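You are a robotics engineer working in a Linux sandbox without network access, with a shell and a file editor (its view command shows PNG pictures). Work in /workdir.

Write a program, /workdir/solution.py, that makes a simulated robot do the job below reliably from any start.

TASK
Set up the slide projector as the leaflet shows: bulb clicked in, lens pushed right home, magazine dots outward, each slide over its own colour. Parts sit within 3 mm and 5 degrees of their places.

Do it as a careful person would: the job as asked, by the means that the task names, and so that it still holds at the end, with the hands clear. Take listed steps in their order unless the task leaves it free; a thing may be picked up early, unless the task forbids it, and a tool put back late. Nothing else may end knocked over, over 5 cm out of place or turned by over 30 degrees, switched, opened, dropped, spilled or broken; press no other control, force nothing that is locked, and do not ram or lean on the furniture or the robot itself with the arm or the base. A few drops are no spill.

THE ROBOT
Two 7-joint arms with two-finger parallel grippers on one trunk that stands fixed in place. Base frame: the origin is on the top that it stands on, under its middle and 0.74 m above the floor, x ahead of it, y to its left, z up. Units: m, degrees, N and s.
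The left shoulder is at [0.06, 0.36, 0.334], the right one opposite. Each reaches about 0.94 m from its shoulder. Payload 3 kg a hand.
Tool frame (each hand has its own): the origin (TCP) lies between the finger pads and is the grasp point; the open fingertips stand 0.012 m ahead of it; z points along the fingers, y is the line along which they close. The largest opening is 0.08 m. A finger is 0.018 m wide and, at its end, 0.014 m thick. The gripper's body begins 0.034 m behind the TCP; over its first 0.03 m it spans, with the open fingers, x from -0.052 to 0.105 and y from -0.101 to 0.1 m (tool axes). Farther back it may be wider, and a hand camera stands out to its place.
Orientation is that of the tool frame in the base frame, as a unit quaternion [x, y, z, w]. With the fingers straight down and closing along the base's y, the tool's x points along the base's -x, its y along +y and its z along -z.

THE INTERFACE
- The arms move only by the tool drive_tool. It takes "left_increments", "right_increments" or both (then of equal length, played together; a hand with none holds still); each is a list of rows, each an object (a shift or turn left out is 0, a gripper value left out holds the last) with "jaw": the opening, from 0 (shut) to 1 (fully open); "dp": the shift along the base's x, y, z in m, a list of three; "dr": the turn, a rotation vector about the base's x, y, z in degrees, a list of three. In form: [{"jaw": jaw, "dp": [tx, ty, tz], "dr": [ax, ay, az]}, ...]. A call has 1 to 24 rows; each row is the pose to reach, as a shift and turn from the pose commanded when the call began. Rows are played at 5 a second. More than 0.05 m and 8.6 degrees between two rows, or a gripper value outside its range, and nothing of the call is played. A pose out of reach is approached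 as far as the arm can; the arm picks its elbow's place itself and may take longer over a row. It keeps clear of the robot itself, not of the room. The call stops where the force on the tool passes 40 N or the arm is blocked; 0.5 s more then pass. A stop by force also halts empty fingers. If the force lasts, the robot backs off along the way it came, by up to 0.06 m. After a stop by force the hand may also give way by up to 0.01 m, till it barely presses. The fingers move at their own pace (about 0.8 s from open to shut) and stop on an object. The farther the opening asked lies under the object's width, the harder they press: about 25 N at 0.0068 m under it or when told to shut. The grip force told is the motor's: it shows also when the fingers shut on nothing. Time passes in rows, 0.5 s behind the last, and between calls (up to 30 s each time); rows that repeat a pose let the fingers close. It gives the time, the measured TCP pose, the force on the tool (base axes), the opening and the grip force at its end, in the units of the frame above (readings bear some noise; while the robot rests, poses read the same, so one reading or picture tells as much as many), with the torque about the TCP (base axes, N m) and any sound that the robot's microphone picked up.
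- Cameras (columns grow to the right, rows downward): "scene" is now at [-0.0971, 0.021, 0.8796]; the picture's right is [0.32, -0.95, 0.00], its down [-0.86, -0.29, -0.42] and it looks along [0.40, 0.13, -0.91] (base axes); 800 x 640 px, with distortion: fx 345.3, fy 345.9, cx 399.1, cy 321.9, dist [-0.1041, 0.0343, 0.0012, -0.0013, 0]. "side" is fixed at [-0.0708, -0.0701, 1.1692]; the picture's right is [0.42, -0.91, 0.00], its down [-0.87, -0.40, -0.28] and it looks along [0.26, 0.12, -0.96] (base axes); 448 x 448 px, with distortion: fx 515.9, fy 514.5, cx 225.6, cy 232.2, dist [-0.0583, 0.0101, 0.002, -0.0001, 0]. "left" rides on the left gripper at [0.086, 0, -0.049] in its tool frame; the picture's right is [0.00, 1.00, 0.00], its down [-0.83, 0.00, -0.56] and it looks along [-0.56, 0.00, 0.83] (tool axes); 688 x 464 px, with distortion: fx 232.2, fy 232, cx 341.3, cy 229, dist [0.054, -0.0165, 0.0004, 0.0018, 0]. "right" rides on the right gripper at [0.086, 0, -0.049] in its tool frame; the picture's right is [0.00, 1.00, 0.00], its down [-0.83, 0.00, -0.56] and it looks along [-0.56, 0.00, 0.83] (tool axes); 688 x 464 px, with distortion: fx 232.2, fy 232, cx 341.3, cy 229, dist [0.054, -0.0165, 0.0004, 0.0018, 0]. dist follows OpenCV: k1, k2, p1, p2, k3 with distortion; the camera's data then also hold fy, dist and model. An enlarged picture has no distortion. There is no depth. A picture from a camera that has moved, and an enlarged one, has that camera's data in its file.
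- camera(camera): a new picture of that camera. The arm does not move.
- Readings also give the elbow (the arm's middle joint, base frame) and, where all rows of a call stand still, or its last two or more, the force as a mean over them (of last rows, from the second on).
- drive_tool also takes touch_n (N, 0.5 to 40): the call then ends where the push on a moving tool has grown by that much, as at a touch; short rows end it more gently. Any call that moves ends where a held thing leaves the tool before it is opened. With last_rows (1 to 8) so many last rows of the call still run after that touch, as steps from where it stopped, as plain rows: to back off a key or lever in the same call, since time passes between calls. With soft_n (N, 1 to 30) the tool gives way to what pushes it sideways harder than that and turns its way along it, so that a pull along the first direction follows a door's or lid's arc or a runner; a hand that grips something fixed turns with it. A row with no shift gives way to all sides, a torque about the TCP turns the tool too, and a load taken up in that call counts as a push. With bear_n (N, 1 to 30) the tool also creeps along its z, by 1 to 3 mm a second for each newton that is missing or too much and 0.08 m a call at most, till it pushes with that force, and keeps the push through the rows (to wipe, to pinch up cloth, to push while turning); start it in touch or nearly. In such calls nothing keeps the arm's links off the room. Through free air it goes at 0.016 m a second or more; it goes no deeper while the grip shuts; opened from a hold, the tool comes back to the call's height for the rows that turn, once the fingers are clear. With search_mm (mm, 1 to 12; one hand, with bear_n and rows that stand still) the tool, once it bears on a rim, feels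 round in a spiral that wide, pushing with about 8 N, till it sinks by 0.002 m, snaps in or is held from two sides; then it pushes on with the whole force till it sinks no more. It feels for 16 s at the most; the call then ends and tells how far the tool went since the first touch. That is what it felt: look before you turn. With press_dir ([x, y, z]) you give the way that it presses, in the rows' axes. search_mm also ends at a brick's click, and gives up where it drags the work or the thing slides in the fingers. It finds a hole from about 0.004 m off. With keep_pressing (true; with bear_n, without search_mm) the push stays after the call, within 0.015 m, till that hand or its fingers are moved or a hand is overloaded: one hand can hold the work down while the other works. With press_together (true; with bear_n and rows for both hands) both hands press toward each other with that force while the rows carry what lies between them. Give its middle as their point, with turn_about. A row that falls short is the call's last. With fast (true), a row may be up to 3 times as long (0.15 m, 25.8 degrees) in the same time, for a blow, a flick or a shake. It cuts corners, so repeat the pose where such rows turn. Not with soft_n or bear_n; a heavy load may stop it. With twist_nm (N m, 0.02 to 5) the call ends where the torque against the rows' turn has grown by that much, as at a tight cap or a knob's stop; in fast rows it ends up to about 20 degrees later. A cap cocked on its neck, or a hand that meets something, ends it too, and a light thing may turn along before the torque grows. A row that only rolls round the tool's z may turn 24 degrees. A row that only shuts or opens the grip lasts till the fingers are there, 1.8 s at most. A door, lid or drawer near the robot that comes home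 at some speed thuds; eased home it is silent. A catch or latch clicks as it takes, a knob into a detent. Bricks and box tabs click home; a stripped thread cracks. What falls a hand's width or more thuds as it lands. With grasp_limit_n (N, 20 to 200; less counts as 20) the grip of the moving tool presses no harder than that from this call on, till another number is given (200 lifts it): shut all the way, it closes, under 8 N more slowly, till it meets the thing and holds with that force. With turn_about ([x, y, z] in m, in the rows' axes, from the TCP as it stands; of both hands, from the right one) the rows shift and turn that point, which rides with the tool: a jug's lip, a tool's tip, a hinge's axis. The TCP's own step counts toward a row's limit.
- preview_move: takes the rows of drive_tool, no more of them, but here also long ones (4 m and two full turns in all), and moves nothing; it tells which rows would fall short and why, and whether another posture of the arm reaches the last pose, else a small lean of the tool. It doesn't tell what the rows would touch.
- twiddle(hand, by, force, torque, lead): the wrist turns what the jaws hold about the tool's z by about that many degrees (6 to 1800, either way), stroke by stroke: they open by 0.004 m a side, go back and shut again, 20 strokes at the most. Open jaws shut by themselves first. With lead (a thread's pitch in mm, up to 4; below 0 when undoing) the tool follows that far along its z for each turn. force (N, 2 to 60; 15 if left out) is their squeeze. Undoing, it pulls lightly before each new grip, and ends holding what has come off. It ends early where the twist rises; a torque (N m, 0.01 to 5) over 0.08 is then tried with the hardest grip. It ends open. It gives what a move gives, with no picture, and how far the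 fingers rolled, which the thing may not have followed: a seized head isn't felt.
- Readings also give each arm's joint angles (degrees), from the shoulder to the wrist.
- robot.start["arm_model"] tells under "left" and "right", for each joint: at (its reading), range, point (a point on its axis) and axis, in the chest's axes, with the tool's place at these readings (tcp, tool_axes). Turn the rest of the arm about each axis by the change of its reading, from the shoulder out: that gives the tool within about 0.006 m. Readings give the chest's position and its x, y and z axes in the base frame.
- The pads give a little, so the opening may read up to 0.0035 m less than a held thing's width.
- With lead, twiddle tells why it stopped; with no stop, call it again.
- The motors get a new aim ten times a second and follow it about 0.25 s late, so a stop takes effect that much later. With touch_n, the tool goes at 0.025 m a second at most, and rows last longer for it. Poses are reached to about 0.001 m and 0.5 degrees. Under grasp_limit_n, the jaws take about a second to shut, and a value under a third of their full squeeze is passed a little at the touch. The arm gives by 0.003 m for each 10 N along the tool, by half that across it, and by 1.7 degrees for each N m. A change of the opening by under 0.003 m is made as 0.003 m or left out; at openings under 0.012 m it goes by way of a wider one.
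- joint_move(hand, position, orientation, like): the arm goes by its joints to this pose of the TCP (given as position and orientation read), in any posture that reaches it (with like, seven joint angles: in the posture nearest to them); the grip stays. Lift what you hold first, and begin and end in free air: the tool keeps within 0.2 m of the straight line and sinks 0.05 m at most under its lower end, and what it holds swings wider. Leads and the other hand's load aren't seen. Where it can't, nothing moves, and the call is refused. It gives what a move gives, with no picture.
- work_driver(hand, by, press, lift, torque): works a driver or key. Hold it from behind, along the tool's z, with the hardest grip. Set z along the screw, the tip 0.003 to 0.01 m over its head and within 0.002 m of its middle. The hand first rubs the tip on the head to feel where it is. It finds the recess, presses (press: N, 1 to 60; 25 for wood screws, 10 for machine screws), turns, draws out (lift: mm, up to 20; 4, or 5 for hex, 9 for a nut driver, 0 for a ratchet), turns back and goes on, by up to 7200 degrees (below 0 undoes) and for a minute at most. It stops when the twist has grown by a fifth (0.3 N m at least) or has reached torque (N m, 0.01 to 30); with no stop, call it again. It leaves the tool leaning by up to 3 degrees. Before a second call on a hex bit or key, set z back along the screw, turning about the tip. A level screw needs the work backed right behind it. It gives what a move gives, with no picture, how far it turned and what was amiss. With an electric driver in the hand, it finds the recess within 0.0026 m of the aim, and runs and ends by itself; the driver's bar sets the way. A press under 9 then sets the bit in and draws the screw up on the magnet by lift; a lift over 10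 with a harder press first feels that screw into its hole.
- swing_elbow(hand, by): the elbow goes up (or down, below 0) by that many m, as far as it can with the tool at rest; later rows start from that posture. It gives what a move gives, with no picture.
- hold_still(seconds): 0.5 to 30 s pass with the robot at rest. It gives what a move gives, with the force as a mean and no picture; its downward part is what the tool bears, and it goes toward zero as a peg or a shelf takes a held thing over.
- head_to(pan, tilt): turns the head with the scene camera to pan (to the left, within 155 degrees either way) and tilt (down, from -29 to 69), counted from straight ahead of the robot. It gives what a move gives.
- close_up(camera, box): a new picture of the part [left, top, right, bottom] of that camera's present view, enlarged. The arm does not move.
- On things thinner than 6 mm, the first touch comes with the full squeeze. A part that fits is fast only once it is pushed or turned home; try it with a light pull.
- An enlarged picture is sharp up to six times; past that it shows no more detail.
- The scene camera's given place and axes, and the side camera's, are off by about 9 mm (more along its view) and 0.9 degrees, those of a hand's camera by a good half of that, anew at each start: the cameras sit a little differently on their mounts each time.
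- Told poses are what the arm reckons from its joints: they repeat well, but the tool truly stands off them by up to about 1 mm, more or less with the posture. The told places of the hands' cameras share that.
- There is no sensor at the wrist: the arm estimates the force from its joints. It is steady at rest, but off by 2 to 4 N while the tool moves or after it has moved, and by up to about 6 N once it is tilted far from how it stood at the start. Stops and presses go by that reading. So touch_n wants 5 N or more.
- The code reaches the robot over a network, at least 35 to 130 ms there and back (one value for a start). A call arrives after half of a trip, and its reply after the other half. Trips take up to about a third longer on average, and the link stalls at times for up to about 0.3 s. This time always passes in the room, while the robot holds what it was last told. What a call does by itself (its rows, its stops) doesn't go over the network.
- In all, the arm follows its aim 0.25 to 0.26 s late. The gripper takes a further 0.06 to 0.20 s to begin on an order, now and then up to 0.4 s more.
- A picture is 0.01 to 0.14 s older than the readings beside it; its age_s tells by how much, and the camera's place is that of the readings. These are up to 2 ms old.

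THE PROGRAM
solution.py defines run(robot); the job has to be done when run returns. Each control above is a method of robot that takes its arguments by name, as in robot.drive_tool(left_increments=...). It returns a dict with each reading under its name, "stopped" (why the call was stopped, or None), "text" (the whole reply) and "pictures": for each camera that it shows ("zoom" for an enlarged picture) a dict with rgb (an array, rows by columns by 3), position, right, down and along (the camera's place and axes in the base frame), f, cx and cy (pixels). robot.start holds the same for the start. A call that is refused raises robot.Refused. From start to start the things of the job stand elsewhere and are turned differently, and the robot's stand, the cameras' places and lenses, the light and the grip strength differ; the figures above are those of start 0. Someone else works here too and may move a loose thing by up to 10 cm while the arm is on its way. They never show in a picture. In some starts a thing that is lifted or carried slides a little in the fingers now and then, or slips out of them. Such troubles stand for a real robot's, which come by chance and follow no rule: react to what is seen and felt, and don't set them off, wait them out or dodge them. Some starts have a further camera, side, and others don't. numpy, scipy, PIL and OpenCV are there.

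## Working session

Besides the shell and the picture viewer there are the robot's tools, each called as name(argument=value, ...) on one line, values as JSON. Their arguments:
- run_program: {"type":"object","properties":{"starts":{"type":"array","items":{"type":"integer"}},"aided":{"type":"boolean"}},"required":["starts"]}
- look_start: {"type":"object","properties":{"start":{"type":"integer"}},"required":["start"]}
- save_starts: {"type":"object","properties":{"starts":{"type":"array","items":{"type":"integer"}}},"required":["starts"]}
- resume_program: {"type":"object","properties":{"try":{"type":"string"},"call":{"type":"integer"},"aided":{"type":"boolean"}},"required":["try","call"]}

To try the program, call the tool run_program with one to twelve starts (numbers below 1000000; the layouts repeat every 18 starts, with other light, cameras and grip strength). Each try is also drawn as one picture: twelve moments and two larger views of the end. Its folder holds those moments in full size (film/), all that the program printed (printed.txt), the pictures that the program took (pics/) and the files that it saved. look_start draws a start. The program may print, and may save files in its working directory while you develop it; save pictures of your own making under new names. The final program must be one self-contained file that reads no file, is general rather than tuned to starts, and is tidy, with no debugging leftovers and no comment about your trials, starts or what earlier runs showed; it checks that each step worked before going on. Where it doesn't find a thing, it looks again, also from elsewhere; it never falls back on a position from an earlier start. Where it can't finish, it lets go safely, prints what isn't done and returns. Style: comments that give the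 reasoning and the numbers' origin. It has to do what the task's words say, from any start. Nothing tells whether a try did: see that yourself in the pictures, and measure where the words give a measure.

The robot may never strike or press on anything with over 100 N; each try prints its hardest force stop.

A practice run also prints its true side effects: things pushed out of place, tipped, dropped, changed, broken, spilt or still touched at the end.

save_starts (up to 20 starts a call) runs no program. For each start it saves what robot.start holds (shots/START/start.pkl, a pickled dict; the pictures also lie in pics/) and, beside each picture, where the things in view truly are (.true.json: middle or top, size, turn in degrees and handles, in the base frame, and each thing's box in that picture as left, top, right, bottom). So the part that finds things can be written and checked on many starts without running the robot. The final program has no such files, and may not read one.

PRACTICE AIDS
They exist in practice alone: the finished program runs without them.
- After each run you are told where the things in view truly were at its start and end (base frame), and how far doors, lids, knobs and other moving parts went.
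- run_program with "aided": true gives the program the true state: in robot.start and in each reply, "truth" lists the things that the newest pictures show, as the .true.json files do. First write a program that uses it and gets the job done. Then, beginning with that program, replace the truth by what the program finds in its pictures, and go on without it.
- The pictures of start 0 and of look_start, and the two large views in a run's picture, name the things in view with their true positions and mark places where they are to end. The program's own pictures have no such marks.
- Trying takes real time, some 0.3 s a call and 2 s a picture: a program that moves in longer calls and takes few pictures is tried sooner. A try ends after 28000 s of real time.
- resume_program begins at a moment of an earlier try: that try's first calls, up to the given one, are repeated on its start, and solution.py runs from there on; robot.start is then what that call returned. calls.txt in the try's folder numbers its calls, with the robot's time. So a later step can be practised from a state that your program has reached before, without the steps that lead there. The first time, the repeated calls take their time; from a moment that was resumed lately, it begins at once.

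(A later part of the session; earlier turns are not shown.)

```bash
cd /workdir; cat src/job.py
```

```text
# ---------------------------------------------------------------- doing the job
TOUCH = 8  # N; twice the error of the force reading, and half of what shoves the projector along the table
CLICK = (22, 32)  # N; the bulb's socket takes it at some 15, and no push fit needs over 30
DOTS = np.array([[PITCH * (k - 2), -29.3, 17.5] for k in range(5)]) / 1000  # their middles, in the magazine's frame


class Job(Scout):
    def move(self, hand, poses, step=0.02, **options):
        trouble = self.rig.glide(hand, poses, step, **options)
        if trouble:
            raise Setback(f"the {hand} hand didn't get there: {trouble}")

    def withdraw(self, hand):
        """Draw the open fingers straight back, slowly at first."""
        tool = self.rig.tool(hand)
        self.rig.glide(hand, [tool @ shift(z=-back) for back in (0.003, 0.008, 0.015, 0.025, HOVER)])

    def grasp(self, hand, part, T, grip, visit):
        """From the visit's first pose, close the fingers on the part, which was seen at T."""
        rig = self.rig
        hold, opening = visit.choice
        tool = T @ hold
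        try:
            self.move(hand, [tool @ shift(z=-0.06)])
            if isinstance(part, Plate) and abs(hold[0, 2]) > 0.9:
                # Beside a plate that lies flat, the fingertips feel for the ground and stay just clear of it.
                self.move(hand, [tool @ shift(z=-0.004)], 0.005, touch_n=TOUCH)
                rig.glide(hand, [tool @ shift(z=0.003)], 0.0007, touch_n=TOUCH)
                hold = hold @ shift(z=(inv(tool) @ rig.tool(hand))[2, 3] - 0.0005)
            self.move(hand, [T @ hold], 0.005, touch_n=TOUCH)
            rig.jaws(hand, 0)
            if not self.fills(hand, grip):
                rig.jaws(hand, opening)
                raise Setback(f"the fingers missed the {part.name}")
        except Setback:
            rig.glide(hand, [tool @ shift(z=-HOVER)], 0.01)
            part.sure = False
            raise
        self.failures.pop()
        part.holder, part.T, part.grip, part.fast = hand, inv(hold), grip, False

    def fills(self, hand, grip):
        """Whether the opening fits this grip. The pads give by up to 3.5 mm; on a slide, by one."""
        return max(grip.width - 0.004, 0.001) < self.rig.width(hand) < grip.width + 0.002

    def pick(self, part, aside=False):
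        rig = self.rig
        self.empty_hands()
        for _ in range(6):
            _, hand, grip, visit = self.plan_pick(part, aside=aside)
            if hand is None:
                self.clear_way(part)
                continue
            self.park(OTHER[hand])
            self.visit(hand, visit, visit.choice[1])
            before = self.where(part)
            self.find(hand, part)
            distance, angle = apart(before, self.where(part))
            if distance < 0.006 and angle < 5 and self.has_room(hand, part, *visit.choice):
                break
            self.failures.pop()
        else:
            raise Setback(f"no hand gets at the {part.name}")
        # A part that is in its seat, or on the way in, comes out the way it went in.
        home, mouth = self.where(part.home), np.array(part.entry[-1]) / 1000
        offset = (inv(home) @ self.where(part) - part.seat)[:3, 3]
        inside = np.linalg.norm(np.cross(offset, unit(mouth))) < 0.008 and 0 < (mouth - offset) @ unit(mouth) < 0.08
        out = home[:3, :3] @ unit(mouth) * ((mouth - offset) @ unit(mouth)) if inside else 0.006 * Z
        self.grasp(hand, part, self.where(part), grip, visit)
        self.move(hand, [shift(*way) @ rig.tool(hand) for way in (0.002 * unit(out), out, out + 0.054 * Z)], 0.01)

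    def empty_hands(self):
        for hand in OTHER:
            for part in self.load(hand):
                self.set_down(part)

    def has_room(self, hand, part, hold, opening):
        """Whether the way to this hold is still free, once the things close to it have been measured too."""
        tool = self.where(part) @ hold
        boxes, halves = stacked(hand_boxes(opening))
        boxes = np.array(sampled([tool @ shift(z=-HOVER), tool]))[:, None] @ boxes

        def gap(other):
            return box_gap(boxes, halves, *stacked(placed(self.where(other), other.boxes))).min()

        others = [other for other in self.known() if other is not part and other.holder not in OTHER]
        for other in others:
            if other.holder is None and not other.sure and gap(other) < 0.012:
                self.refine(hand, other)
        return all(gap(other) > 0 for other in others)

    def clear_way(self, part):
        """Where a neighbour leaves no room to take a part, set that neighbour aside; its turn comes later anyway."""
        others = [other for other in self.steps if other is not part and other.holder is None and not isinstance(other, Plate)]
        for other in sorted(others, key=lambda other: apart(other.T, self.where(part))[0])[:2]:
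            if self.plan_pick(part, [other])[1] and self.plan_pick(other, aside=True)[1]:
                self.pick(other, aside=True)
                self.check_hold(other)
                return self.set_down(other)
        raise Setback(f"no hand has room to take the {part.name}")

    def check_hold(self, part):
        """See how the part lies in the fingers. It can slide between the pads, and swing about their line."""
        hand = part.holder
        self.rig.rest()
        if self.rig.width(hand) < 0.001:
            self.lose(part)
            raise Setback(f"the {part.name} has slipped out")
        if part.edge_on():
            return
        tool, T = self.rig.tool(hand), self.where(part)
        sighting = self.measure(self.picture(hand, part, 0.008), part, [0.002, 0.0003, 0.002, 1, 3, 1], 0.005, tool)
        if sighting.found < part.least + 0.12:
            pads = tool @ shift(z=PAD)
            swings = [pads @ turn("y", angle) @ inv(pads) @ T for angle in (0, 12, -12, 25, -25, 40, -40, 55, -55, 75, -75)]
            wider = self.climb(self.picture(hand, part, 0.025), part, swings, [0.005, 0.0005, 0.005, 2, 8, 2], 0.01, 0.00025,
                               lambda sighting: sighting.found * min(sighting.share, 0.6), 15, pads)[1]
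            sighting = wider if wider.found > sighting.found + 0.05 else sighting
        if not shows(part, sighting):
            part.grip = part.grip._replace(cost=np.inf)
            raise Setback(f"the {part.name} has slipped")
        distance, angle = apart(sighting.T, T)
        if distance > 0.0012 or angle > 1.7:  # less than that is the fit's own scatter
            self.note(part, sighting.T, hand)

    def show_face(self, part):
        """A plate held by its faces stands edge-on to that hand's camera; only the other one sees how it lies."""
        hand, side = part.holder, np.sign(FOOT[part.holder][1])
        ways = [(0.0, [shift(x, side * 0.12, 0.27) @ turn("z", heading) @ turn("y", 180)], None)
                for x in (0.3, 0.38) for heading in (0, 25, -25, 180)]
        visit = self.best_visit(self.space(hand), ways, self.hull(hand))
        if visit.poses is None:
            raise Setback(f"the {part.name} can't be held up")
        self.park(OTHER[hand])
        self.visit(hand, visit)
        self.failures.pop()
        T = self.where(part)
        viewer = self.view(T[None, :3, 3], -side * np.sign(T[1, 0]) * T[:3, 0], 0.2, part)
        pads = self.rig.tool(hand) @ shift(z=PAD)
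        swings = [pads @ turn("y", angle) @ inv(pads) @ T for angle in (0, 15, -15, 30, -30)]
        sighting = self.climb(self.picture(viewer, part, 0.02), part, swings, [0.005, 0.0005, 0.005, 1, 8, 1], 0.012, 0.00025,
                              lambda sighting: sighting.found * min(sighting.share, 0.6), 10, pads)[1]
        if not shows(part, sighting):
            raise Setback(f"the {viewer} hand doesn't see the {part.name}")
        self.note(part, sighting.T, hand)

    def set_down(self, part):
        rig, hand = self.rig, part.holder
        visit = self.plan_rest(part)
        if visit.poses is None:
            raise Setback(f"there is no room to set the {part.name} down")
        self.park(OTHER[hand])
        self.visit(hand, visit)
        low = visit.poses[-1]
        if not rig.glide(hand, [shift(z=0.008) @ low], 0.004, touch_n=TOUCH):
            rig.glide(hand, [shift(z=-0.026) @ low], 0.0015, touch_n=TOUCH)
        self.failures.pop()
        rig.jaws(hand, rig.width(hand) + 0.012)
        self.note(part, visit.choice, None)
        part.level = part.sure = False
        self.withdraw(hand)
        self.find(hand, part)

    def hand_over(self, part, grip, give, take):
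        rig, giver, taker = self.rig, part.holder, OTHER[part.holder]
        self.park(taker)
        self.visit(giver, give)
        self.check_hold(part)
        self.visit(taker, take, take.choice[1])
        sighting = self.measure(self.picture(taker, part, 0.005), part, [0.0015] * 3 + [1.5] * 3, 0.005)
        if not shows(part, sighting):
            raise Setback(f"the {taker} hand doesn't see the {part.name}")
        width = part.grip.width
        self.grasp(taker, part, sighting.T, grip, take)
        self.failures.pop()
        rig.jaws(giver, width + 0.008)
        self.withdraw(giver)

    def check_home(self, hand, part, near):
        """Measure the part's home anew, as a whole or near the seat, which is what the hand has to hit."""
        home = part.home
        around = placed(pose(part.seat[:3, 3]), [box(-70, 70, -70, 70, -35, 10)]) if near else home.boxes
        shot = self.rig.shot(hand, corners(placed(self.where(home), around)))
        spread, reach = ([0.001, 0.001, 0.0005, 0.1, 0.1, 0.2], 0.003) if near else ([0.003, 0.003, 0.0007, 0.1, 0.1, 1], 0.007)
        sighting = self.measure(shot, home, spread, reach, seeds=range(3))
        if sighting.share > 0.1 and sighting.found > home.least:
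            self.note(home, sighting.T, home.holder)
        elif sighting.share > 0.1 and not near:
            home.sure = False
            raise Setback(f"the {home.name} isn't where it was")

    def push_home(self, hand, part, landing, feel):
        """From the mouth of its seat, ease the part in until it touches. Gives whether that was at the end."""
        rig = self.rig
        *_, near, seated = self.entry_poses(part, landing, part.T)
        way, depth = unit(seated[:3, 3] - near[:3, 3]), apart(seated, near)[0]

        def short():
            return (seated[:3, 3] - rig.tool(hand)[:3, 3]) @ way

        def push(distance, step, force):
            return rig.glide(hand, [shift(*way * distance) @ rig.tool(hand)], step, touch_n=force)

        rig.sounds.clear()
        if not rig.glide(hand, [near, near, shift(*way * -0.004) @ seated], 0.003, touch_n=TOUCH):
            push(0.012, 0.001, TOUCH)
        if feel and short() > part.slack and rig.width(hand) > 0.001:
            rig.do("drive_tool", **{hand + "_increments": [{"dp": [0, 0, 0]}] * 2}, bear_n=TOUCH, search_mm=4, press_dir=way.tolist())
            if short() < depth - 0.008:
                push(short() + 0.008, 0.001, TOUCH)
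        for force in CLICK if part.name == "bulb" and short() < 0.006 else ():
            if "snap" not in rig.sounds:
                push(0.014, 0.001, force)
        if short() > part.slack:
            rig.glide(hand, [shift(*way * (short() - depth)) @ rig.tool(hand)], 0.005)
            return False
        return True

    def put_in(self, part, visit):
        rig, hand, landing = self.rig, part.holder, visit.choice
        self.park(OTHER[hand])
        self.visit(hand, visit)
        self.check_hold(part)
        self.check_home(hand, part, False)
        self.move(hand, self.entry_poses(part, landing, part.T)[:-1], 0.005, touch_n=TOUCH)
        for feel in (False, True):
            self.check_hold(part)
            self.check_home(hand, part, True)
            if self.push_home(hand, part, landing, feel):
                break
        else:
            rig.glide(hand, self.entry_poses(part, landing, part.T)[-2::-1], 0.01)
            raise Setback(f"the {part.name} doesn't go in")
        self.failures.pop()
        rig.jaws(hand, part.grip.width + part.play)
        part.holder, part.T = part.home, part.seat @ turn("z", round(yaw_of(landing)))
        part.fast, part.level, part.sure = True, False, False
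        self.withdraw(hand)
        self.check_home(hand, part, True)
        sighting = self.measure(self.picture(hand, part, 0.006), part, [0.002] * 3 + [2] * 3, 0.006)
        if not shows(part, sighting):
            raise Setback(f"the {part.name} doesn't show in its place")
        self.note(part, sighting.T, part.home)
        if not self.sits_home(part):
            raise Setback(f"the {part.name} isn't right home")

    def sits_home(self, part):
        """Whether a part, as just measured, is in its seat; then it counts as put in.

        The seat holds a part true, so the bounds only allow for the measuring. The bulb has to have clicked.
        """
        seen = inv(self.where(part.home)) @ self.where(part)
        seat = min((part.seat @ turn("z", round(yaw_of(landing))) for _, landing in part.landings), key=lambda T: apart(T, seen)[1])
        distance, angle = apart(seat, seen)
        part.sure = distance < 0.0035 and angle < 8 and (part.fast or part.name != "bulb")
        if part.sure:
            part.holder, part.T, part.level = part.home, seat, True
        return part.sure

    def read_dots(self, magazine):
        """The colours along the side of the magazine that is taken for its front, or None if it is bare."""
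        T = self.where(magazine)
        hand = self.view(apply(T, DOTS), -T[:3, 1], 0.2, magazine)
        self.find(hand, magazine)
        shot = self.picture(hand, magazine, 0.03)
        dots = shot.project(apply(self.where(magazine), DOTS[:, None] + 0.003 * SIGNS * [1, 0, 1]))
        # Shade dims and tints all the dots alike, so only their differences count.
        shown = shot.sample(Colours(shot).channels, dots).mean(1)
        shown -= shown.mean(0)
        if shown[:, 1].std() < 0.25:  # in warmth the dots scatter by 0.8, a bare side by 0.02
            return None
        return max(itertools.permutations(COLOURS), key=lambda order: (shown * [PAINTS[colour][:3] for colour in order]).sum())

    def face_dots(self, magazine):
        """The magazine's two sides differ only by the dots; look until they have been seen."""
        for _ in range(2):
            try:
                if self.read_dots(magazine):
                    return
            except Setback:
                if magazine.T is None:
                    raise
            magazine.T = magazine.T @ HALF_TURN

    def install(self, part):
        """Take a part and put it in, with changes of grip if need be."""
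        if not part.home.sure:
            self.inspect(part.home)
        if part.holder not in OTHER and not (part.sure or part.level and part.holder is None):
            self.inspect(part)
            if self.sits_home(part):
                return
        if part.name == "magazine" and part.holder is None:
            self.face_dots(part)
        if part.edge_on():
            self.show_face(part)
        for _ in range(6):
            if part.holder not in OTHER:
                self.pick(part)
            self.check_hold(part)
            visit = self.seat_visit(part.holder, part, part.T, part.grip.width) if part.seats_with(part.grip) else NOWHERE
            if visit.cost > (HANDOVER_COST + 3 if isinstance(part, Plate) else RELAY_COST):
                cost, *meeting = self.plan_handover(part) if isinstance(part, Plate) else [np.inf]
                if cost + HANDOVER_COST < visit.cost:
                    self.hand_over(part, *meeting)
                    continue
                if visit.poses is None or not isinstance(part, Plate):
                    self.set_down(part)
                    continue
            return self.put_in(part, visit)
        raise Setback(f"no hand can put the {part.name} in")

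    def allot_slots(self, magazine):
        """Read the dots of the magazine in its tray; each slide belongs over its own colour."""
        order = self.read_dots(magazine)
        if order is None:
            magazine.T, magazine.sure = magazine.T @ HALF_TURN, False
            raise Setback("the magazine's dots don't face outward")
        for dot, colour in zip(DOTS, order):
            self.kit[colour + " slide"].seat[0, 3] = dot[0]

    def recover(self):
        """See what the hands still hold, and where everything else is."""
        rig = self.rig
        rig.rest()
        for hand in OTHER:
            for part in self.load(hand):
                if rig.width(hand) < 0.001:
                    self.lose(part)
        self.survey()
        if any(part.holder in OTHER and part.grip.cost == np.inf for part in self.steps):
            self.empty_hands()

    def todo(self):
        return [part for part in self.steps if not (part.holder is part.home and part.sure)]

    def next_part(self):
        """The leaflet leaves the slides' order free, so one that is easy to get at goes first."""
        todo = self.todo()
        if todo[0].home.name != "magazine":
            return todo[0]
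        for part in todo:
            if part.holder is not None:
                return part
        costs = []
        for part in todo:
            costs.append(self.plan_pick(part)[0])
            if costs[-1] < 10:
                break
        return todo[int(np.argmin(costs))]

    def prepare(self):
        """Get the arms out of the head's view, over whatever may stand there, and align the hands' cameras."""
        self.unseen = [box(420, 800, -500, 500, 0, 268), box(50, 650, -700, 700, 0, 120)]
        self.park_both()
        for hand in OTHER:
            if not self.rig.calibrate(hand):
                raise Setback(f"the {hand} camera doesn't make out the fingers")
        self.rig.do("head_to", pan=0, tilt=66)

    def work(self):
        """Go on from whatever state things are in, until a last look from the head finds nothing amiss."""
        if self.table is None:
            self.prepare()
        for _ in range(3):
            self.recover()
            if not self.todo():
                return
            while self.todo():
                part = self.next_part()
                self.install(part)
                if part.name == "magazine":
                    self.allot_slots(part)

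    def run(self):
        """Give up only after a dozen setbacks with no step gained."""
        setbacks, least = 0, len(self.steps)
        while setbacks < 12:
            try:
                self.work()
                break
            except Setback as setback:
                print(f"Setback: {setback}.")
                setbacks = setbacks + 1 if len(self.todo()) >= least else 1
                least = min(least, len(self.todo()))
        for leave in (self.empty_hands, self.park_both):
            try:
                leave()
            except Setback as setback:
                print(f"Setback: {setback}.")
        left = ", ".join(part.name for part in self.todo())
        print(f"Not done: {left}." if left else "The projector is set up.")


def run(robot):
    Job(Rig(robot)).run()
```

run_program(starts=[1,0,2,3], aided=true)

```text
start 1: the program ran to its end; ended at 626 s after 428 calls; force stops 0; side effects: none; picture: runs/027_start1/film.png
truly, at the start (base frame, m): slide projector middle [0.288, 0.007, 0.059], turned -74.0 degrees; condenser lens middle [0.256, 0.244, 0.03], turned -93.0 degrees; heat filter middle [0.254, 0.2, 0.03], turned -93.0 degrees; lamp house cover middle [0.367, 0.328, 0.048], turned -89.0 degrees; projection lens middle [0.357, -0.192, 0.023], turned 94.0 degrees; slide magazine middle [0.385, -0.448, 0.014], turned 116.0 degrees; red slide middle [0.262, -0.343, 0.029], turned -71.0 degrees; white slide middle [0.226, -0.242, 0.029], turned -71.0 degrees; blue slide middle [0.274, -0.377, 0.029], turned -71.0 degrees; yellow slide middle [0.238, -0.276, 0.029], turned -71.0 degrees; green slide middle [0.25, -0.31, 0.029], turned -71.0 degrees; projector bulb middle [0.176, 0.28, 0.014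], turned 34.0 degrees; leaflet middle [0.588, -0.028, 0.133], turned -88.0 degrees; lens cradle middle [0.425, -0.225, 0.008], turned -90.0 degrees; slide rack middle [0.25, -0.31, 0.009], turned -71.0 degrees; glass rack middle [0.255, 0.222, 0.01], turned -93.0 degrees
truly, at the end (base frame, m): slide projector middle [0.288, 0.007, 0.059], turned -74.0 degrees; condenser lens middle [0.314, 0.071, 0.084], turned -74.0 degrees; heat filter middle [0.324, 0.036, 0.084], turned -74.0 degrees; lamp house cover middle [0.314, 0.071, 0.098], turned -74.0 degrees; projection lens middle [0.349, -0.054, 0.083], turned -74.0 degrees; slide magazine middle [0.236, -0.009, 0.064], turned -74.0 degrees; red slide middle [0.224, 0.033, 0.079], turned -74.0 degrees; white slide middle [0.23, 0.013, 0.079], turned -74.0 degrees; blue slide middle [0.236, -0.009, 0.079], turned -74.0 degrees; yellow slide middle [0.242, -0.031, 0.079], turned -74.0 degrees; green slide middle [0.249, -0.051, 0.079], turned -74.0 degrees; projector bulb middle [0.303, 0.108, 0.088], turned 66.0 degrees
The projector is set up.

start 0: the program ran to its end; ended at 1177 s after 710 calls; force stops 0; side effects: none; picture: runs/027_start0/film.png
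truly, at the start (base frame, m): slide projector middle [0.215, 0.152, 0.059], turned -6.0 degrees; condenser lens middle [0.21, 0.4, 0.03], turned -82.0 degrees; heat filter middle [0.216, 0.356, 0.03], turned -82.0 degrees; lamp house cover middle [0.343, 0.424, 0.048], turned -12.0 degrees; projection lens middle [0.347, -0.053, 0.028], turned -145.0 degrees; slide magazine middle [0.382, -0.212, 0.014], turned 105.0 degrees; red slide middle [0.189, -0.155, 0.029], turned -62.0 degrees; white slide middle [0.138, -0.06, 0.029], turned -62.0 degrees; blue slide middle [0.206, -0.187, 0.029], turned -62.0 degrees; yellow slide middle [0.155, -0.092, 0.029], turned -62.0 degrees; green slide middle [0.172, -0.124, 0.029], turned -62.0 degrees; projector bulb middle [0.315, 0.535, 0.014], turned 85.0 degrees; glass rack middle [0.213, 0.378, 0.01], turned -82.0 degrees; lamp block middle [0.21, 0.495, 0.01], turned -90.0 degrees
truly, at the end (base frame, m): slide projector middle [0.215, 0.152, 0.059], turned -6.0 degrees; condenser lens middle [0.166, 0.2, 0.084], turned 174.0 degrees; heat filter middle [0.202, 0.195, 0.084], turned -6.0 degrees; lamp house cover middle [0.164, 0.2, 0.098], turned 174.0 degrees; projection lens middle [0.294, 0.186, 0.083], turned -6.0 degrees; slide magazine middle [0.209, 0.098, 0.064], turned -6.0 degrees; red slide middle [0.165, 0.103, 0.079], turned -6.0 degrees; white slide middle [0.187, 0.101, 0.079], turned -7.0 degrees; blue slide middle [0.209, 0.097, 0.089], turned 174.0 degrees; yellow slide middle [0.231, 0.096, 0.079], turned -6.0 degrees; green slide middle [0.253, 0.093, 0.079], turned -6.0 degrees; projector bulb middle [0.127, 0.204, 0.088], turned -72.0 degrees; lamp block middle [0.21, 0.495, 0.01], turned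 -90.0 degrees
Setback: the blue slide isn't where it was.
Setback: no hand has room to take the blue slide.
Setback: the fingers missed the blue slide.
Setback: no hand has room to take the blue slide.
Setback: the blue slide isn't where it was.
Setback: the blue slide isn't where it was.
Setback: the blue slide isn't where it was.
Setback: the blue slide isn't where it was.
Setback: no hand has room to take the blue slide.
Setback: the blue slide isn't where it was.
Setback: the blue slide isn't where it was.
Setback: no hand has room to take the blue slide.
Not done: blue slide.

start 2: the program ran to its end; ended at 216 s after 133 calls; force stops 0; side effects: none; picture: runs/027_start2/film.png
truly, at the start (base frame, m): slide projector middle [0.271, 0.219, 0.059], turned -100.0 degrees; condenser lens middle [0.188, 0.45, 0.03], turned -85.0 degrees; heat filter middle [0.193, 0.406, 0.03], turned -85.0 degrees; lamp house cover middle [0.405, 0.547, 0.048], turned 1.0 degrees; projection lens middle [0.458, 0.084, 0.023], turned 111.0 degrees; slide magazine middle [0.506, -0.188, 0.014], turned 43.0 degrees; red slide middle [0.167, -0.084, 0.029], turned -103.0 degrees; white slide middle [0.192, 0.021, 0.029], turned -103.0 degrees; blue slide middle [0.159, -0.119, 0.029], turned -103.0 degrees; yellow slide middle [0.184, -0.014, 0.029], turned -103.0 degrees; green slide middle [0.175, -0.049, 0.029], turned -103.0 degrees; leaflet middle [0.648, 0.183, 0.133], turned -90.0 degrees; lamp block middle [0.26, 0.545, 0.01], turned -90.0 degrees; lens cradle middle [0.425, -0.025, 0.008], turned -90.0 degrees; glass rack middle [0.191, 0.428, 0.01], turned -85.0 degrees
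truly, at the end (base frame, m): slide projector middle [0.271, 0.219, 0.059], turned -100.0 degrees; condenser lens middle [0.188, 0.45, 0.03], turned -85.0 degrees; heat filter middle [0.193, 0.406, 0.03], turned -85.0 degrees; lamp house cover middle [0.405, 0.547, 0.048], turned 1.0 degrees; projection lens middle [0.458, 0.084, 0.023], turned 111.0 degrees; slide magazine middle [0.506, -0.188, 0.014], turned 43.0 degrees; red slide middle [0.167, -0.084, 0.029], turned -103.0 degrees; white slide middle [0.192, 0.021, 0.029], turned -103.0 degrees; blue slide middle [0.159, -0.119, 0.029], turned -103.0 degrees; yellow slide middle [0.184, -0.014, 0.029], turned -103.0 degrees; green slide middle [0.175, -0.049, 0.029], turned -103.0 degrees; projector bulb middle [0.329, 0.303, 0.088], turned -172.0 degrees; lamp block middle [0.26, 0.545, 0.01], turned -90.0 degrees; glass rack middle [0.191, 0.428, 0.01], turned -85.0 degrees
Setback: there is no room to set the bulb down.
Setback: no hand has room to take the condenser.
Setback: no hand has room to take the condenser.
Setback: no hand has room to take the condenser.
Setback: no hand has room to take the condenser.
Setback: no hand has room to take the condenser.
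Setback: no hand has room to take the condenser.
Setback: no hand has room to take the condenser.
Setback: no hand has room to take the condenser.
Setback: no hand has room to take the condenser.
Setback: no hand has room to take the condenser.
Setback: no hand has room to take the condenser.
Setback: no hand has room to take the condenser.
Not done: condenser, heat filter, cover, lens, magazine, red slide, white slide, blue slide, yellow slide, green slide.

start 3: the program ran to its end; ended at 716 s after 475 calls; force stops 0; side effects: none; picture: runs/027_start3/film.png
truly, at the start (base frame, m): slide projector middle [0.331, 0.11, 0.059], turned -107.0 degrees; condenser lens middle [0.188, 0.349, 0.03], turned -57.0 degrees; heat filter middle [0.211, 0.312, 0.03], turned -57.0 degrees; lamp house cover middle [0.44, 0.365, 0.048], turned 116.0 degrees; projection lens middle [0.363, -0.119, 0.028], turned 176.0 degrees; slide magazine middle [0.466, -0.329, 0.014], turned 71.0 degrees; red slide middle [0.209, -0.178, 0.029], turned -120.0 degrees; white slide middle [0.263, -0.084, 0.029], turned -120.0 degrees; blue slide middle [0.191, -0.209, 0.029], turned -120.0 degrees; yellow slide middle [0.245, -0.115, 0.029], turned -120.0 degrees; green slide middle [0.227, -0.147, 0.029], turned -120.0 degrees; projector bulb middle [0.336, 0.467, 0.014], turned -13.0 degrees; leaflet middle [0.641, 0.078, 0.133], turned -94.0 degrees; glass rack middle [0.2, 0.33, 0.01], turned -57.0 degrees; lamp block middle [0.271, 0.46, 0.01], turned -121.0 degrees
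truly, at the end (base frame, m): slide projector middle [0.331, 0.11, 0.059], turned -107.0 degrees; condenser lens middle [0.388, 0.15, 0.084], turned -107.0 degrees; heat filter middle [0.377, 0.115, 0.084], turned -107.0 degrees; lamp house cover middle [0.389, 0.15, 0.098], turned 73.0 degrees; projection lens middle [0.349, 0.026, 0.083], turned -108.0 degrees; slide magazine middle [0.281, 0.126, 0.064], turned -107.0 degrees; red slide middle [0.294, 0.168, 0.079], turned -106.0 degrees; white slide middle [0.288, 0.147, 0.079], turned -107.0 degrees; blue slide middle [0.282, 0.125, 0.079], turned 73.0 degrees; yellow slide middle [0.275, 0.105, 0.079], turned -107.0 degrees; green slide middle [0.269, 0.083, 0.079], turned -107.0 degrees; projector bulb middle [0.399, 0.187, 0.088], turned 34.0 degrees; lamp block middle [0.271, 0.46, 0.01], turned -121.0 degrees
The projector is set up.
```

```bash
cd /workdir; cat src/scout.py; cat devtail.py
```

```text
# ---------------------------------------------------------------- getting about, and keeping track of the things
Sighting = namedtuple("Sighting", "T found share")  # a fitted pose, the share of its edges found, the share in view
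CELL = 0.02
GRID = np.stack(np.meshgrid(np.arange(-0.1, 0.9, CELL), np.arange(-0.8, 0.81, CELL), 0.0, indexing="ij"), -1)[:, :, 0]
SIDES = np.array([Z] + [apply(turn("z", heading) @ turn("y", tilt), Z) for tilt in (25, 45, 62) for heading in range(0, 360, 36)])
COLUMNS = [part for foot in FOOT.values() for part in placed(pose(foot), [box(-60, 60, -60, 60, 0, 400)])]
# How far off a pose found by colours may be, and how far to seek edges: big things are placed less well by
# them, the lens may lie on its cradle or half off it, and what has fallen may lean on anything.
ROUGH = {"leaflet": ([0.015, 0.015, 0.001, 0.1, 0.1, 3], 0.03), "projector": ([0.006, 0.006, 0.001, 0.2, 0.2, 3], 0.014),
         "lens": ([0.006, 0.006, 0.004, 5, 5, 6], 0.01), "level": ([0.004, 0.004, 0.001, 0.5, 0.5, 6], 0.006),
         "fallen": ([0.005, 0.005, 0.01, 10, 10, 8], 0.01)}
DECKS = (0.05, 0.078, 0.128)  # what falls on the projector may land on its base, the magazine or the cover


def moved_solids(T, solids):
    return [np.column_stack([n, planes[:, 3] - n @ T[:3, 3]]) for planes in solids for n in [planes[:, :3] @ T[:3, :3].T]]


def shows(part, sighting, rough=False):
    """Whether a fit is a true one. Chance does more with few edges; far off, fewer of the true ones are found."""
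    least = max(part.least - 0.1, 0.33) if rough else part.least
    return sighting.share > 0.15 and sighting.found > least + 0.15 * (1 - sighting.share)


class Scout(Planner):
    def __init__(self, rig):
        super().__init__(rig)
        self.area = self.table = None  # two corners of the table, and which points of the grid lie on it
        self.doubt = np.ones(GRID.shape[:2])  # how likely each point is to hide something

    def travel(self, hand, goal):
        rig = self.rig
        way = self.space(hand, (), rig.angles(OTHER[hand])).route(rig.angles(hand), goal, self.hull(hand))
        if way is None:
            raise Setback(f"the {hand} arm finds no way")
        for corner in way:
            rig.swing(hand, corner)

    def park(self, hand):
        if np.abs(self.rig.angles(hand) - PARK).max() > 15:
            self.travel(hand, PARK)

    def park_both(self):
        """One arm may have to make way for the other."""
        try:
            self.park("left")
        except Setback:
            self.park("right")
            self.park("left")
        self.park("right")

    def visit(self, hand, visit, opening=None):
        """Go to where a visit begins. It counts as a failure until it has been seen through."""
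        rig = self.rig
        self.failures.append((hand, visit.poses[-1]))
        if opening and opening < rig.width(hand):
            rig.jaws(hand, opening)
        self.travel(hand, visit.angles)
        if opening and opening > rig.width(hand) + 0.002:
            rig.jaws(hand, opening)
        if len(visit.poses) > 1 and not rig.can_reach(hand, visit.poses[1:]):
            raise Setback(f"the {hand} arm would come too near the robot")

    def screens(self, here, part=None, within=0.3):
        """The solids of the other things about this point, which may hide a part there."""
        solids = [solid for other in self.known() if other is not part for T in [self.where(other)]
                  if np.linalg.norm(T[:3, 3] - here) < within for solid in moved_solids(T, other.shape.solids)]
        return solids + box_solids([self.racks[part]] if part in self.racks and part.level and part.holder is None else [])

    def measure(self, shot, part, spread, reach, axes=None, blur=0.00025, seeds=range(6)):
        """Fit a part to a picture. The search goes by chance and may end on the wrong edges, so the best try counts."""
        T = self.where(part)
        screens = self.screens(T[:3, 3], part)
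        return max((Sighting(*fit(part.shape, T, [shot], spread, reach, screens, axes, blur, seed)) for seed in seeds),
                   key=lambda sighting: sighting.found)

    def climb(self, shot, part, starts, spread, reach, blur, worth, rounds, axes=None):
        """The fit of most worth from several starts; the better ones are tried again and again from near by."""
        rng, before = np.random.default_rng(0), part.T

        def fitted(T):
            self.note(part, T, part.holder)
            sighting = self.measure(shot, part, spread, reach, axes, blur, rng.integers(1000, size=1))
            return worth(sighting), sighting

        def jolted(T):
            about = pose(T[:3, 3]) if axes is None else axes
            return about @ twist(rng.normal(size=6) * np.append(spread[:3], np.radians(spread[3:]))) @ inv(about) @ T

        chains = [fitted(T) for T in starts]
        for _ in range(rounds):
            chains.sort(key=lambda chain: -chain[0])
            chains = [max(chain, fitted(jolted(chain[1].T)), key=lambda chain: chain[0])
                      for chain in chains[:len(chains) // 2 + 2] if chain[0] >= 0.25 * chains[0][0]]
        part.T = before
        return max(chains, key=lambda chain: chain[0], default=(0.0, Sighting(None, 0.0, 0.0)))

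    def picture(self, camera, part, margin=0.0):
        self.rig.rest()
        return self.rig.shot(camera, corners([(T, half + margin) for T, half in placed(self.where(part), part.boxes)]))

    def view(self, points, facing, distance, part=None):
        """Bring an empty hand to where its camera has a free view of these points, which face this way.

        The other arm makes way, unless it holds the part that is looked at.
        """
        target = points.mean(0)
        holder = part.holder if part and part.holder in OTHER else None
        screens = self.screens(target, part, 0.5) + box_solids(COLUMNS)
        cameras = []
        for side in SIDES[SIDES @ facing > 0.25]:
            eye, right = target + distance * side, unit(np.cross(side, [0.01, 1, 0]))
            cost = 15 * hidden(points, eye, screens).mean() + 3 * (1 - side @ facing)
            camera = pose(eye, np.column_stack([right, np.cross(right, side), -side]))
            cameras += [(cost, camera @ turn("z", roll)) for roll in range(0, 360, 45)]
        cameras = sorted(cameras, key=lambda entry: entry[0])[:140]
        hull = [(T, half + 0.015) for T, half in hand_boxes(0.08)]
        best = NOWHERE
        for hand in OTHER:
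            if not self.load(hand):
                ways = [(cost, [camera @ inv(self.rig.mount[hand])], hand) for cost, camera in cameras]
                space = self.space(hand, (), self.rig.angles(holder) if holder else PARK)
                best = min(best, self.best_visit(space, ways, hull, best.cost), key=lambda visit: visit.cost)
        if best.poses is None:
            raise Setback("no hand gets a view")
        if not holder:
            self.park(OTHER[best.choice])
        self.visit(best.choice, best, 0.08)
        self.failures.pop()
        return best.choice

    def refine(self, hand, part):
        """Measure a thing with this hand's camera. Gives whether it is about where it was thought to be."""
        spread = ([0.006, 0.006, 0.0007, 0.3, 0.3, 4] if part.level else
                  [0.002, 0.002, 0.002, 2, 2, 2] if part.sure else [0.005, 0.005, 0.006, 5, 5, 5])
        sighting = self.measure(self.picture(hand, part, 0.012), part, spread, 0.012)
        if shows(part, sighting):
            self.note(part, sighting.T, part.holder)
            part.sure = True
        return shows(part, sighting)

    def find(self, hand, part):
        """Measure a thing that this hand looks at. If it isn't there, look round: it may have been moved."""
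        if self.refine(hand, part):
            return
        self.lose(part)
        place = part.last[:3, 3]
        colours = Colours(self.rig.shot(hand, place + SIGNS * [0.15, 0.15, 0]))
        if not (self.recognise(part, colours, (place[:2] - 0.13, place[:2] + 0.13)) and self.refine(hand, part)):
            part.decoys.append(place)
            raise Setback(f"the {part.name} isn't where it was")

    def inspect(self, part):
        """Measure a thing with a hand that is free: from above, and a plate toward its face."""
        T = self.where(part)
        points = corners(placed(T, part.boxes))
        face = T[:3, 0] * (1 if T[2, 0] > 0 else -1) * isinstance(part, Plate)
        hand = self.view(points[points[:, 2] >= np.median(points[:, 2])] + 0.002 * Z, unit(Z + face),
                         0.17 + np.ptp(points, axis=0).max() / 2, part)
        self.find(hand, part)
        if part.name.endswith("slide"):
            self.find_top(self.picture(hand, part), part)

    def find_top(self, shot, slide):
        """A slide's picture has a sun in its upper half; a fallen slide is to stand the same way up as the others."""
        y, z = np.meshgrid(*(np.arange(1 - half, half - 0.5, 0.5) for half in WINDOW))
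        T = self.where(slide)
        x = np.full_like(y, 1.5 * np.sign((shot.eye - T[:3, 3]) @ T[:3, 0]))
        points = apply(T, np.dstack([x, y, z]) / 1000)
        if shot.sees(points.reshape(-1, 3), self.screens(T[:3, 3], slide)).mean() > 0.95:
            light = shot.sample(shot.channels[..., 0], shot.project(points))
            spot = ndimage.gaussian_filter(light - ndimage.grey_opening(light, 15), 2)
            if z.flat[np.argmax(spot)] < 0:
                slide.T = slide.T @ turn("x", 180)

    def guesses(self, part, colours, area, fallen):
        """Poses to begin fitting from: where the colours suit, and for a plate the slots beside its mates."""
        places = [(stance, area) for stance in (part.stances + part.leans if fallen else part.stances[:1])]
        projector = self.kit["projector"]
        if fallen and projector.T is not None:
            deck = corners(placed(projector.T, projector.boxes))[:, :2]
            places += [(shift(z=level) @ stance, (np.maximum(deck.min(0), area[0]), np.minimum(deck.max(0), area[1])))
                       for stance, _ in places for level in DECKS]
        found = [guess for stance, within in places for guess in colours.candidates(part.shape, stance, within)]
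        for mate in self.mates(part) if not fallen else ():
            beside = np.array([mate @ mm(k * part.pitch) for k in (-1, 1)])
            found += zip(colours.match(part.shape, beside), beside)
        found = [T for match, T in sorted(found, key=lambda guess: -guess[0]) if match > 0.2
                 and all(np.linalg.norm(T[:3, 3] - place) > 0.015 for place in part.decoys)][:16 if fallen else 6]
        # The colours don't tell which way a fallen slide's window lies.
        return found + [T @ turn("x", 90) for T in found if fallen and part.name.endswith("slide")]

    def mates(self, part):
        """Slides, and glasses, stand face to face in their racks: the poses of those that share this one's rack."""
        return [other.T for other in self.known() if isinstance(part, Plate) and isinstance(other, Plate)
                and other.holder is None and other.level and other.home is part.home]

    def recognise(self, part, colours, area):
        """Whether a missing thing shows in a picture; it gets the pose in which it shows best."""
        mates = self.mates(part)

        def worth(sighting):
            in_row = any((np.abs(apply(inv(T), sighting.T[:3, 3])) < [0.16, 0.012, 0.01]).all() for T in mates)
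            match = colours.match(part.shape, sighting.T[None])[0]
            return (match > 0.2) * (match * sighting.found) ** 2 * min(sighting.share, 0.75) * (3 if in_row else 1)

        self.blot_out(colours, self.known())
        part.level = False
        value, best = self.climb(colours.shot, part, self.guesses(part, colours, area, False),
                                 *ROUGH.get(part.name, ROUGH["level"]), 0.0006, worth, 5)
        level, good = True, value > 0 and shows(part, best, rough=True) and best.share > (0.6 if part.home else 0.15)
        if part.home and part.last is not None:
            # It may have fallen, and then on top of another thing too. So many poses need a closer fit.
            self.blot_out(colours, [other for other in self.known() if isinstance(other, Plate) or other.name == "leaflet"])
            mates = []
            more, other = self.climb(colours.shot, part, self.guesses(part, colours, area, True), *ROUGH["fallen"], 0.0005, worth, 12)
            if more > (1.3 * worth(best) if good else 0) and shows(part, other) and other.share > 0.4:
                level, good, best = False, True, other
        if good:
            self.settle(part, best.T, level)
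        return good

    def blot_out(self, colours, parts):
        colours.uncover()
        for part in parts:
            colours.cover(placed(self.where(part), part.boxes), 0.008 if part.name == "leaflet" else 0.002)

    def search(self, shot):
        """Look in a picture for the things that are missing."""
        colours = Colours(shot)
        if self.table is None:
            self.area = colours.table()
            self.table = ((GRID[..., :2] > self.area[0]) & (GRID[..., :2] < self.area[1])).all(-1)
            self.walls = room_boxes(*self.area)
        for part in self.kit.values():
            if part.T is None:
                self.recognise(part, colours, self.area)
        # Where bare wood shows from near enough, nothing is likely to lie.
        self.blot_out(colours, self.known())
        points = GRID.reshape(-1, 3)
        clear = shot.sees(points) & (np.linalg.norm(points - shot.eye, axis=1) < shot.f / 600)
        plain = shot.sample(cv2.blur(np.float32(colours.plain()), (21, 21)), shot.project(GRID)) * clear.reshape(self.table.shape)
        self.doubt *= np.where(plain > 0.7, 0.1, 1)
        return plain > 0.99

    def settle(self, part, T, level):
        """Note where a thing was found. Of the poses that look alike, keep that nearest to how it stood before."""
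        part.level = level and part.name != "lens"
        if isinstance(part, Plate) and level:
            self.racks[part] = placed(shift(z=-T[2, 3]) @ T, [box(-23, 23, -30, 30, 0, 20)])[0]
        before = turn("z", -90) if part.last is None else part.last
        part.T = min((T @ same for same in part.alike), key=lambda T: apart(T, before)[1])

    def lose(self, part):
        part.last, part.holder, part.T, part.sure = self.where(part), None, None, False

    def confirm(self, shot, part):
        """See from the head whether a thing is still there. What a hand has measured is truer, so that is kept."""
        spread, reach = ROUGH["leaflet" if part.name == "leaflet" else "level"]
        sighting = self.measure(shot, part, spread, reach, blur=0.0006, seeds=range(3))
        distance, angle = apart(sighting.T, self.where(part))
        if sighting.share < (0.15 if part.name == "projector" else 0.4) or (
                shows(part, sighting, rough=True) and distance < reach + 0.002 and angle < 8):
            return
        if part.holder is None:
            self.lose(part)
        else:
            part.sure = False

    def survey(self):
        """See where all the things are: from the head, and then with the hands where it can't see."""
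        self.park_both()
        shot = self.rig.overview()
        for part in self.kit.values():
            if part in self.known() and part.holder not in OTHER:
                self.confirm(shot, part)
        self.doubt[:] = 1
        self.unseen = []
        plain = self.search(shot)
        roomy = ndimage.distance_transform_edt(plain & self.table) * CELL >= 0.06
        self.bare = GRID[roomy & ndimage.binary_erosion(self.table, iterations=5)][:, :2]
        for count in range(12):
            # The lamp block is only in the way, and may stay unfound.
            missing = [part for part in self.kit.values() if part.T is None and (count < 2 or part.name != "lamp block")]
            if not missing:
                return
            self.look_out(missing[0])
        for part in missing:
            part.decoys = []
        if any(part.T is None for part in missing):
            raise Setback(f"the {missing[0].name} isn't to be seen")

    def look_out(self, part):
        """Take a hand's camera to where this thing most likely is.

        That is where no bare wood was seen, and near where it was, near its mates, or else near the projector.
        """
        def near(T, width):
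            return np.exp(-(np.linalg.norm(GRID[..., :2] - T[:2, 3], axis=-1) / width) ** 2)

        frames, halves = stacked(self.boxes() + FRAME_BOXES + COLUMNS)
        taken = ball_box_gap((GRID + [0, 0, 0.014]).reshape(-1, 1, 3), np.zeros(1), frames[None], halves) < 0.005
        projector = self.kit["projector"].T
        likely = 0.02 * near(shift(0.25) if projector is None else projector, 0.4) + sum(near(T, 0.06) for T in self.mates(part))
        if part.last is not None:
            likely = likely / 3 + near(part.last, 0.13)
        weight = self.doubt * self.table * likely * np.where(taken.reshape(likely.shape), 0.3 * (part.last is not None), 1)
        centre = GRID[np.unravel_index(np.argmax(ndimage.gaussian_filter(weight, 2.5)), weight.shape)]
        about = np.linalg.norm(GRID - centre, axis=-1) < 0.11
        points = GRID[about & (weight >= 0.3 * weight[about].max())] + [0, 0, 0.03]
        self.doubt[about] *= 0.3
        # Keep above whatever hasn't been found.
        tallest = max(corners(other.boxes)[:, 2].max() + 0.03 for other in self.kit.values() if other.T is None)
        self.unseen = [box(0, 900, -800, 800, 0, tallest * 1000)]
        try:
            hand = self.view(points, Z, 0.2 + tallest)
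            shot = self.rig.shot(hand, points.mean(0) + SIGNS * [0.13, 0.13, 0])
        except Setback:
            return
        finally:
            self.unseen = []
        self.search(shot)


# ================================================================ development harness
import pickle, time, sys, re
np.set_printoptions(precision=3, suppress=True, linewidth=200)
NAMES = {'slide projector': 'projector', 'condenser lens': 'condenser', 'lamp house cover': 'cover', 'projection lens': 'lens', 'slide magazine': 'magazine', 'projector bulb': 'bulb'}
import builtins
LOG = open('log.txt', 'w')
def print(*a):
    builtins.print(*a, file=LOG, flush=True)
    if str(a[0]).startswith(('Setback', 'Not done', 'The proj')): builtins.print(*a)
COUNT = [0]; T0 = time.time()
def overlay(shot, shape, T, screens):
    im = np.ascontiguousarray(shot.rgb[..., ::-1])
    m = Marks(shape, T, shot, 0.001, screens, most=5000)
    if len(m.index):
        for p, a in zip(m.pixels, m.agreement(np.zeros(len(m.index)), 0.0005).max(1)):
            cv2.circle(im, tuple((p * 16).astype(int)), 16, (0, 255, 0) if a > 0.4 else (0, 0, 255), -1, cv2.LINE_AA, 4)
    return im
def truth_pose(t, bulb_yaw=0):
    n = NAMES.get(t['name'], t['name']); c = np.array(t['centre']); T = pose(c) @ turn('z', t['yaw'])
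    if n == 'bulb': return n, pose(c) @ turn('z', bulb_yaw) @ turn('y', 90) if t['tilt'] > 45 else pose(c)
    if n == 'lens': return n, T @ turn('y', 90)
    if n in ('condenser', 'heat filter') or n.endswith(' slide'): return n, T
    return n, T @ shift(z=-t['size'][2] / 2)
_measure = Scout.measure
def measure(self, shot, part, spread, reach, axes=None, blur=0.00025, seeds=range(6)):
    who = sys._getframe(1).f_code.co_name
    r = _measure(self, shot, part, spread, reach, axes, blur, seeds)
    if who == 'confirm' and (r.share < 0.15 or shows(part, r, True)): return r
    if who != 'fitted': record(self, shot, part, self.where(part), r, spread, reach, axes, who)
    return r
_climb = Scout.climb
def climb(self, shot, part, starts, spread, reach, blur, worth, rounds, axes=None):
    r = _climb(self, shot, part, starts, spread, reach, blur, worth, rounds, axes)
    if r[0] > 0 and (shot.size[0] < 1000 or part.last is not None) and r[1].found > 0.3: record(self, shot, part, starts[0], r[1], spread, reach, axes, 'climb%d w%.3f' % (rounds, r[0]))
    return r
Scout.climb = climb
def record(self, shot, part, T0, r, spread, reach, axes, who):
    T, found, share = r
    screens = self.screens(T0[:3, 3], part)
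    COUNT[0] += 1
    name = 'f%03d_%s' % (COUNT[0], part.name.replace(' ', '_'))
    cv2.imwrite(name + '.jpg', overlay(shot, part.shape, T, screens))
    pickle.dump(dict(jpg=cv2.imencode('.jpg', shot.rgb, [1, 96])[1], f=shot.f, centre=shot.centre, pose=shot.pose, boxes=shot.boxes, balls=shot.balls, T0=T0, T=T, spread=spread, reach=reach, screens=screens, axes=axes, part=part.name, who=who, found=found, share=share), open(name + '.pkl', 'wb'))
    A = pose(T0[:3, 3]) if axes is None else axes
    D = inv(A) @ T @ inv(T0) @ A
    tr = [truth_pose(t)[1][:3, 3] for t in self.rig.read.get('truth', []) if NAMES.get(t['name'], t['name']) == part.name]
    print('   ', name, who, 'found %.2f share %.2f' % (found, share), 'moved', (D[:3, 3] * 1000).round(1), Rotation.from_matrix(D[:3, :3]).as_rotvec(degrees=True).round(1), 'vs truth' if tr else '', ((T[:3, 3] - tr[0]) * 1000).round(1) if tr else '')
Scout.measure = measure
_do = Rig.do
SKIP = re.compile(r'^(hardest press|left_|right_|chest|head pan|time:|stops so far|(left|right) joints allow)')
CALLS = [0]
def do(self, control, **a):
    try: r = _do(self, control, **a)
    except Setback as e:
        print('      > REFUSED', control, str(e)[:150]); raise
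    if control == 'joint_move' and np.abs(self.angles(a['hand']) - a['like']).max() > 8: print('      > unlike', (self.angles(a['hand']) - a['like']).round())
    if control not in ('close_up', 'preview_move'):
        for l in r.get('text', '').split('\n'):
            if l and not SKIP.match(l):
                print('      >', control, '%.1f' % r.get('time', 0), l.replace('the force on the tool changed by as much as was asked', 'TOUCH').replace("; the commanded pose now lies on the row's line, as far along as the tool got", '')[:200])
    return r
Rig.do = do
def show(x):
    if isinstance(x, Part): return x.name
    if isinstance(x, Visit): return 'visit %.1f %s' % (x.cost, x.angles.round() if x.poses else '')
    if isinstance(x, Grip): return 'grip w%.0f c%.1f' % (x.width * 1000, x.cost)
    if isinstance(x, (str, bool, np.bool_)) or x is None: return str(x)
    if isinstance(x, float): return '%.3g' % x
    if isinstance(x, tuple): return ' '.join(map(show, x))
    return ''
def trace(cls, name, before=True, after=None):
    f = getattr(cls, name)
    def g(self, *a, **k):
        rig = getattr(self, 'rig', self)
        if before: print('==' if name == 'install' else ' ', name, show(a), 't %.0f real %.0f' % (rig.read['time'], time.time() - T0))
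        r = f(self, *a, **k)
        if after: print('  ', name, '->', after(self, r, *a))
        return r
    setattr(cls, name, g)
def surveyed(self, r):
    tr = dict(truth_pose(t) for t in self.rig.read.get('truth', []) if 'yaw' in t)
    return '; '.join('%s %s%s' % (p.name, (self.where(p)[:3, 3] * 1000).round().astype(int), ' d%.0f' % (1000 * apart(self.where(p), tr[p.name])[0]) if p.name in tr else '') for p in self.known() if p.holder is None)
LAST = [None]
def keep(self, r):
    s = r; name = 'o%03d' % COUNT[0]
    pickle.dump(dict(jpg=cv2.imencode('.jpg', s.rgb, [1, 96])[1], f=s.f, centre=s.centre, pose=s.pose, boxes=s.boxes, balls=s.balls, truth=self.read.get('truth')), open(name + '.pkl', 'wb'))
    cv2.imwrite(name + '.jpg', np.ascontiguousarray(s.rgb[..., ::-1]))
    return self.head_aligned
for n in 'install put_in set_down hand_over clear_way recover inspect look_out show_face'.split(): trace(Job, n)
trace(Job, 'survey', True, surveyed)
trace(Rig, 'overview', False, keep)
for n in 'plan_pick read_dots'.split(): trace(Job, n, False, lambda s, r, *a: show(a[:1]) + ' ' + show(r))
trace(Rig, 'calibrate', False, lambda s, r, h: '%s %s %s' % (h, r, (s.mount[h][:3, 3] * 1000).round(1)))
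trace(Job, 'grasp', False, lambda s, r, h, *a: 'width %.1f' % (s.rig.width(h) * 1000))
trace(Job, 'push_home', False, lambda s, r, h, p, l, f: '%s off %s force %s' % (r, ((inv(s.where(p.home))[:3, :3] @ (s.rig.tool(h) - s.entry_poses(p, l, p.T)[-1])[:3, 3]) * 1000).round(1), s.rig.read[h + '_force']))
```

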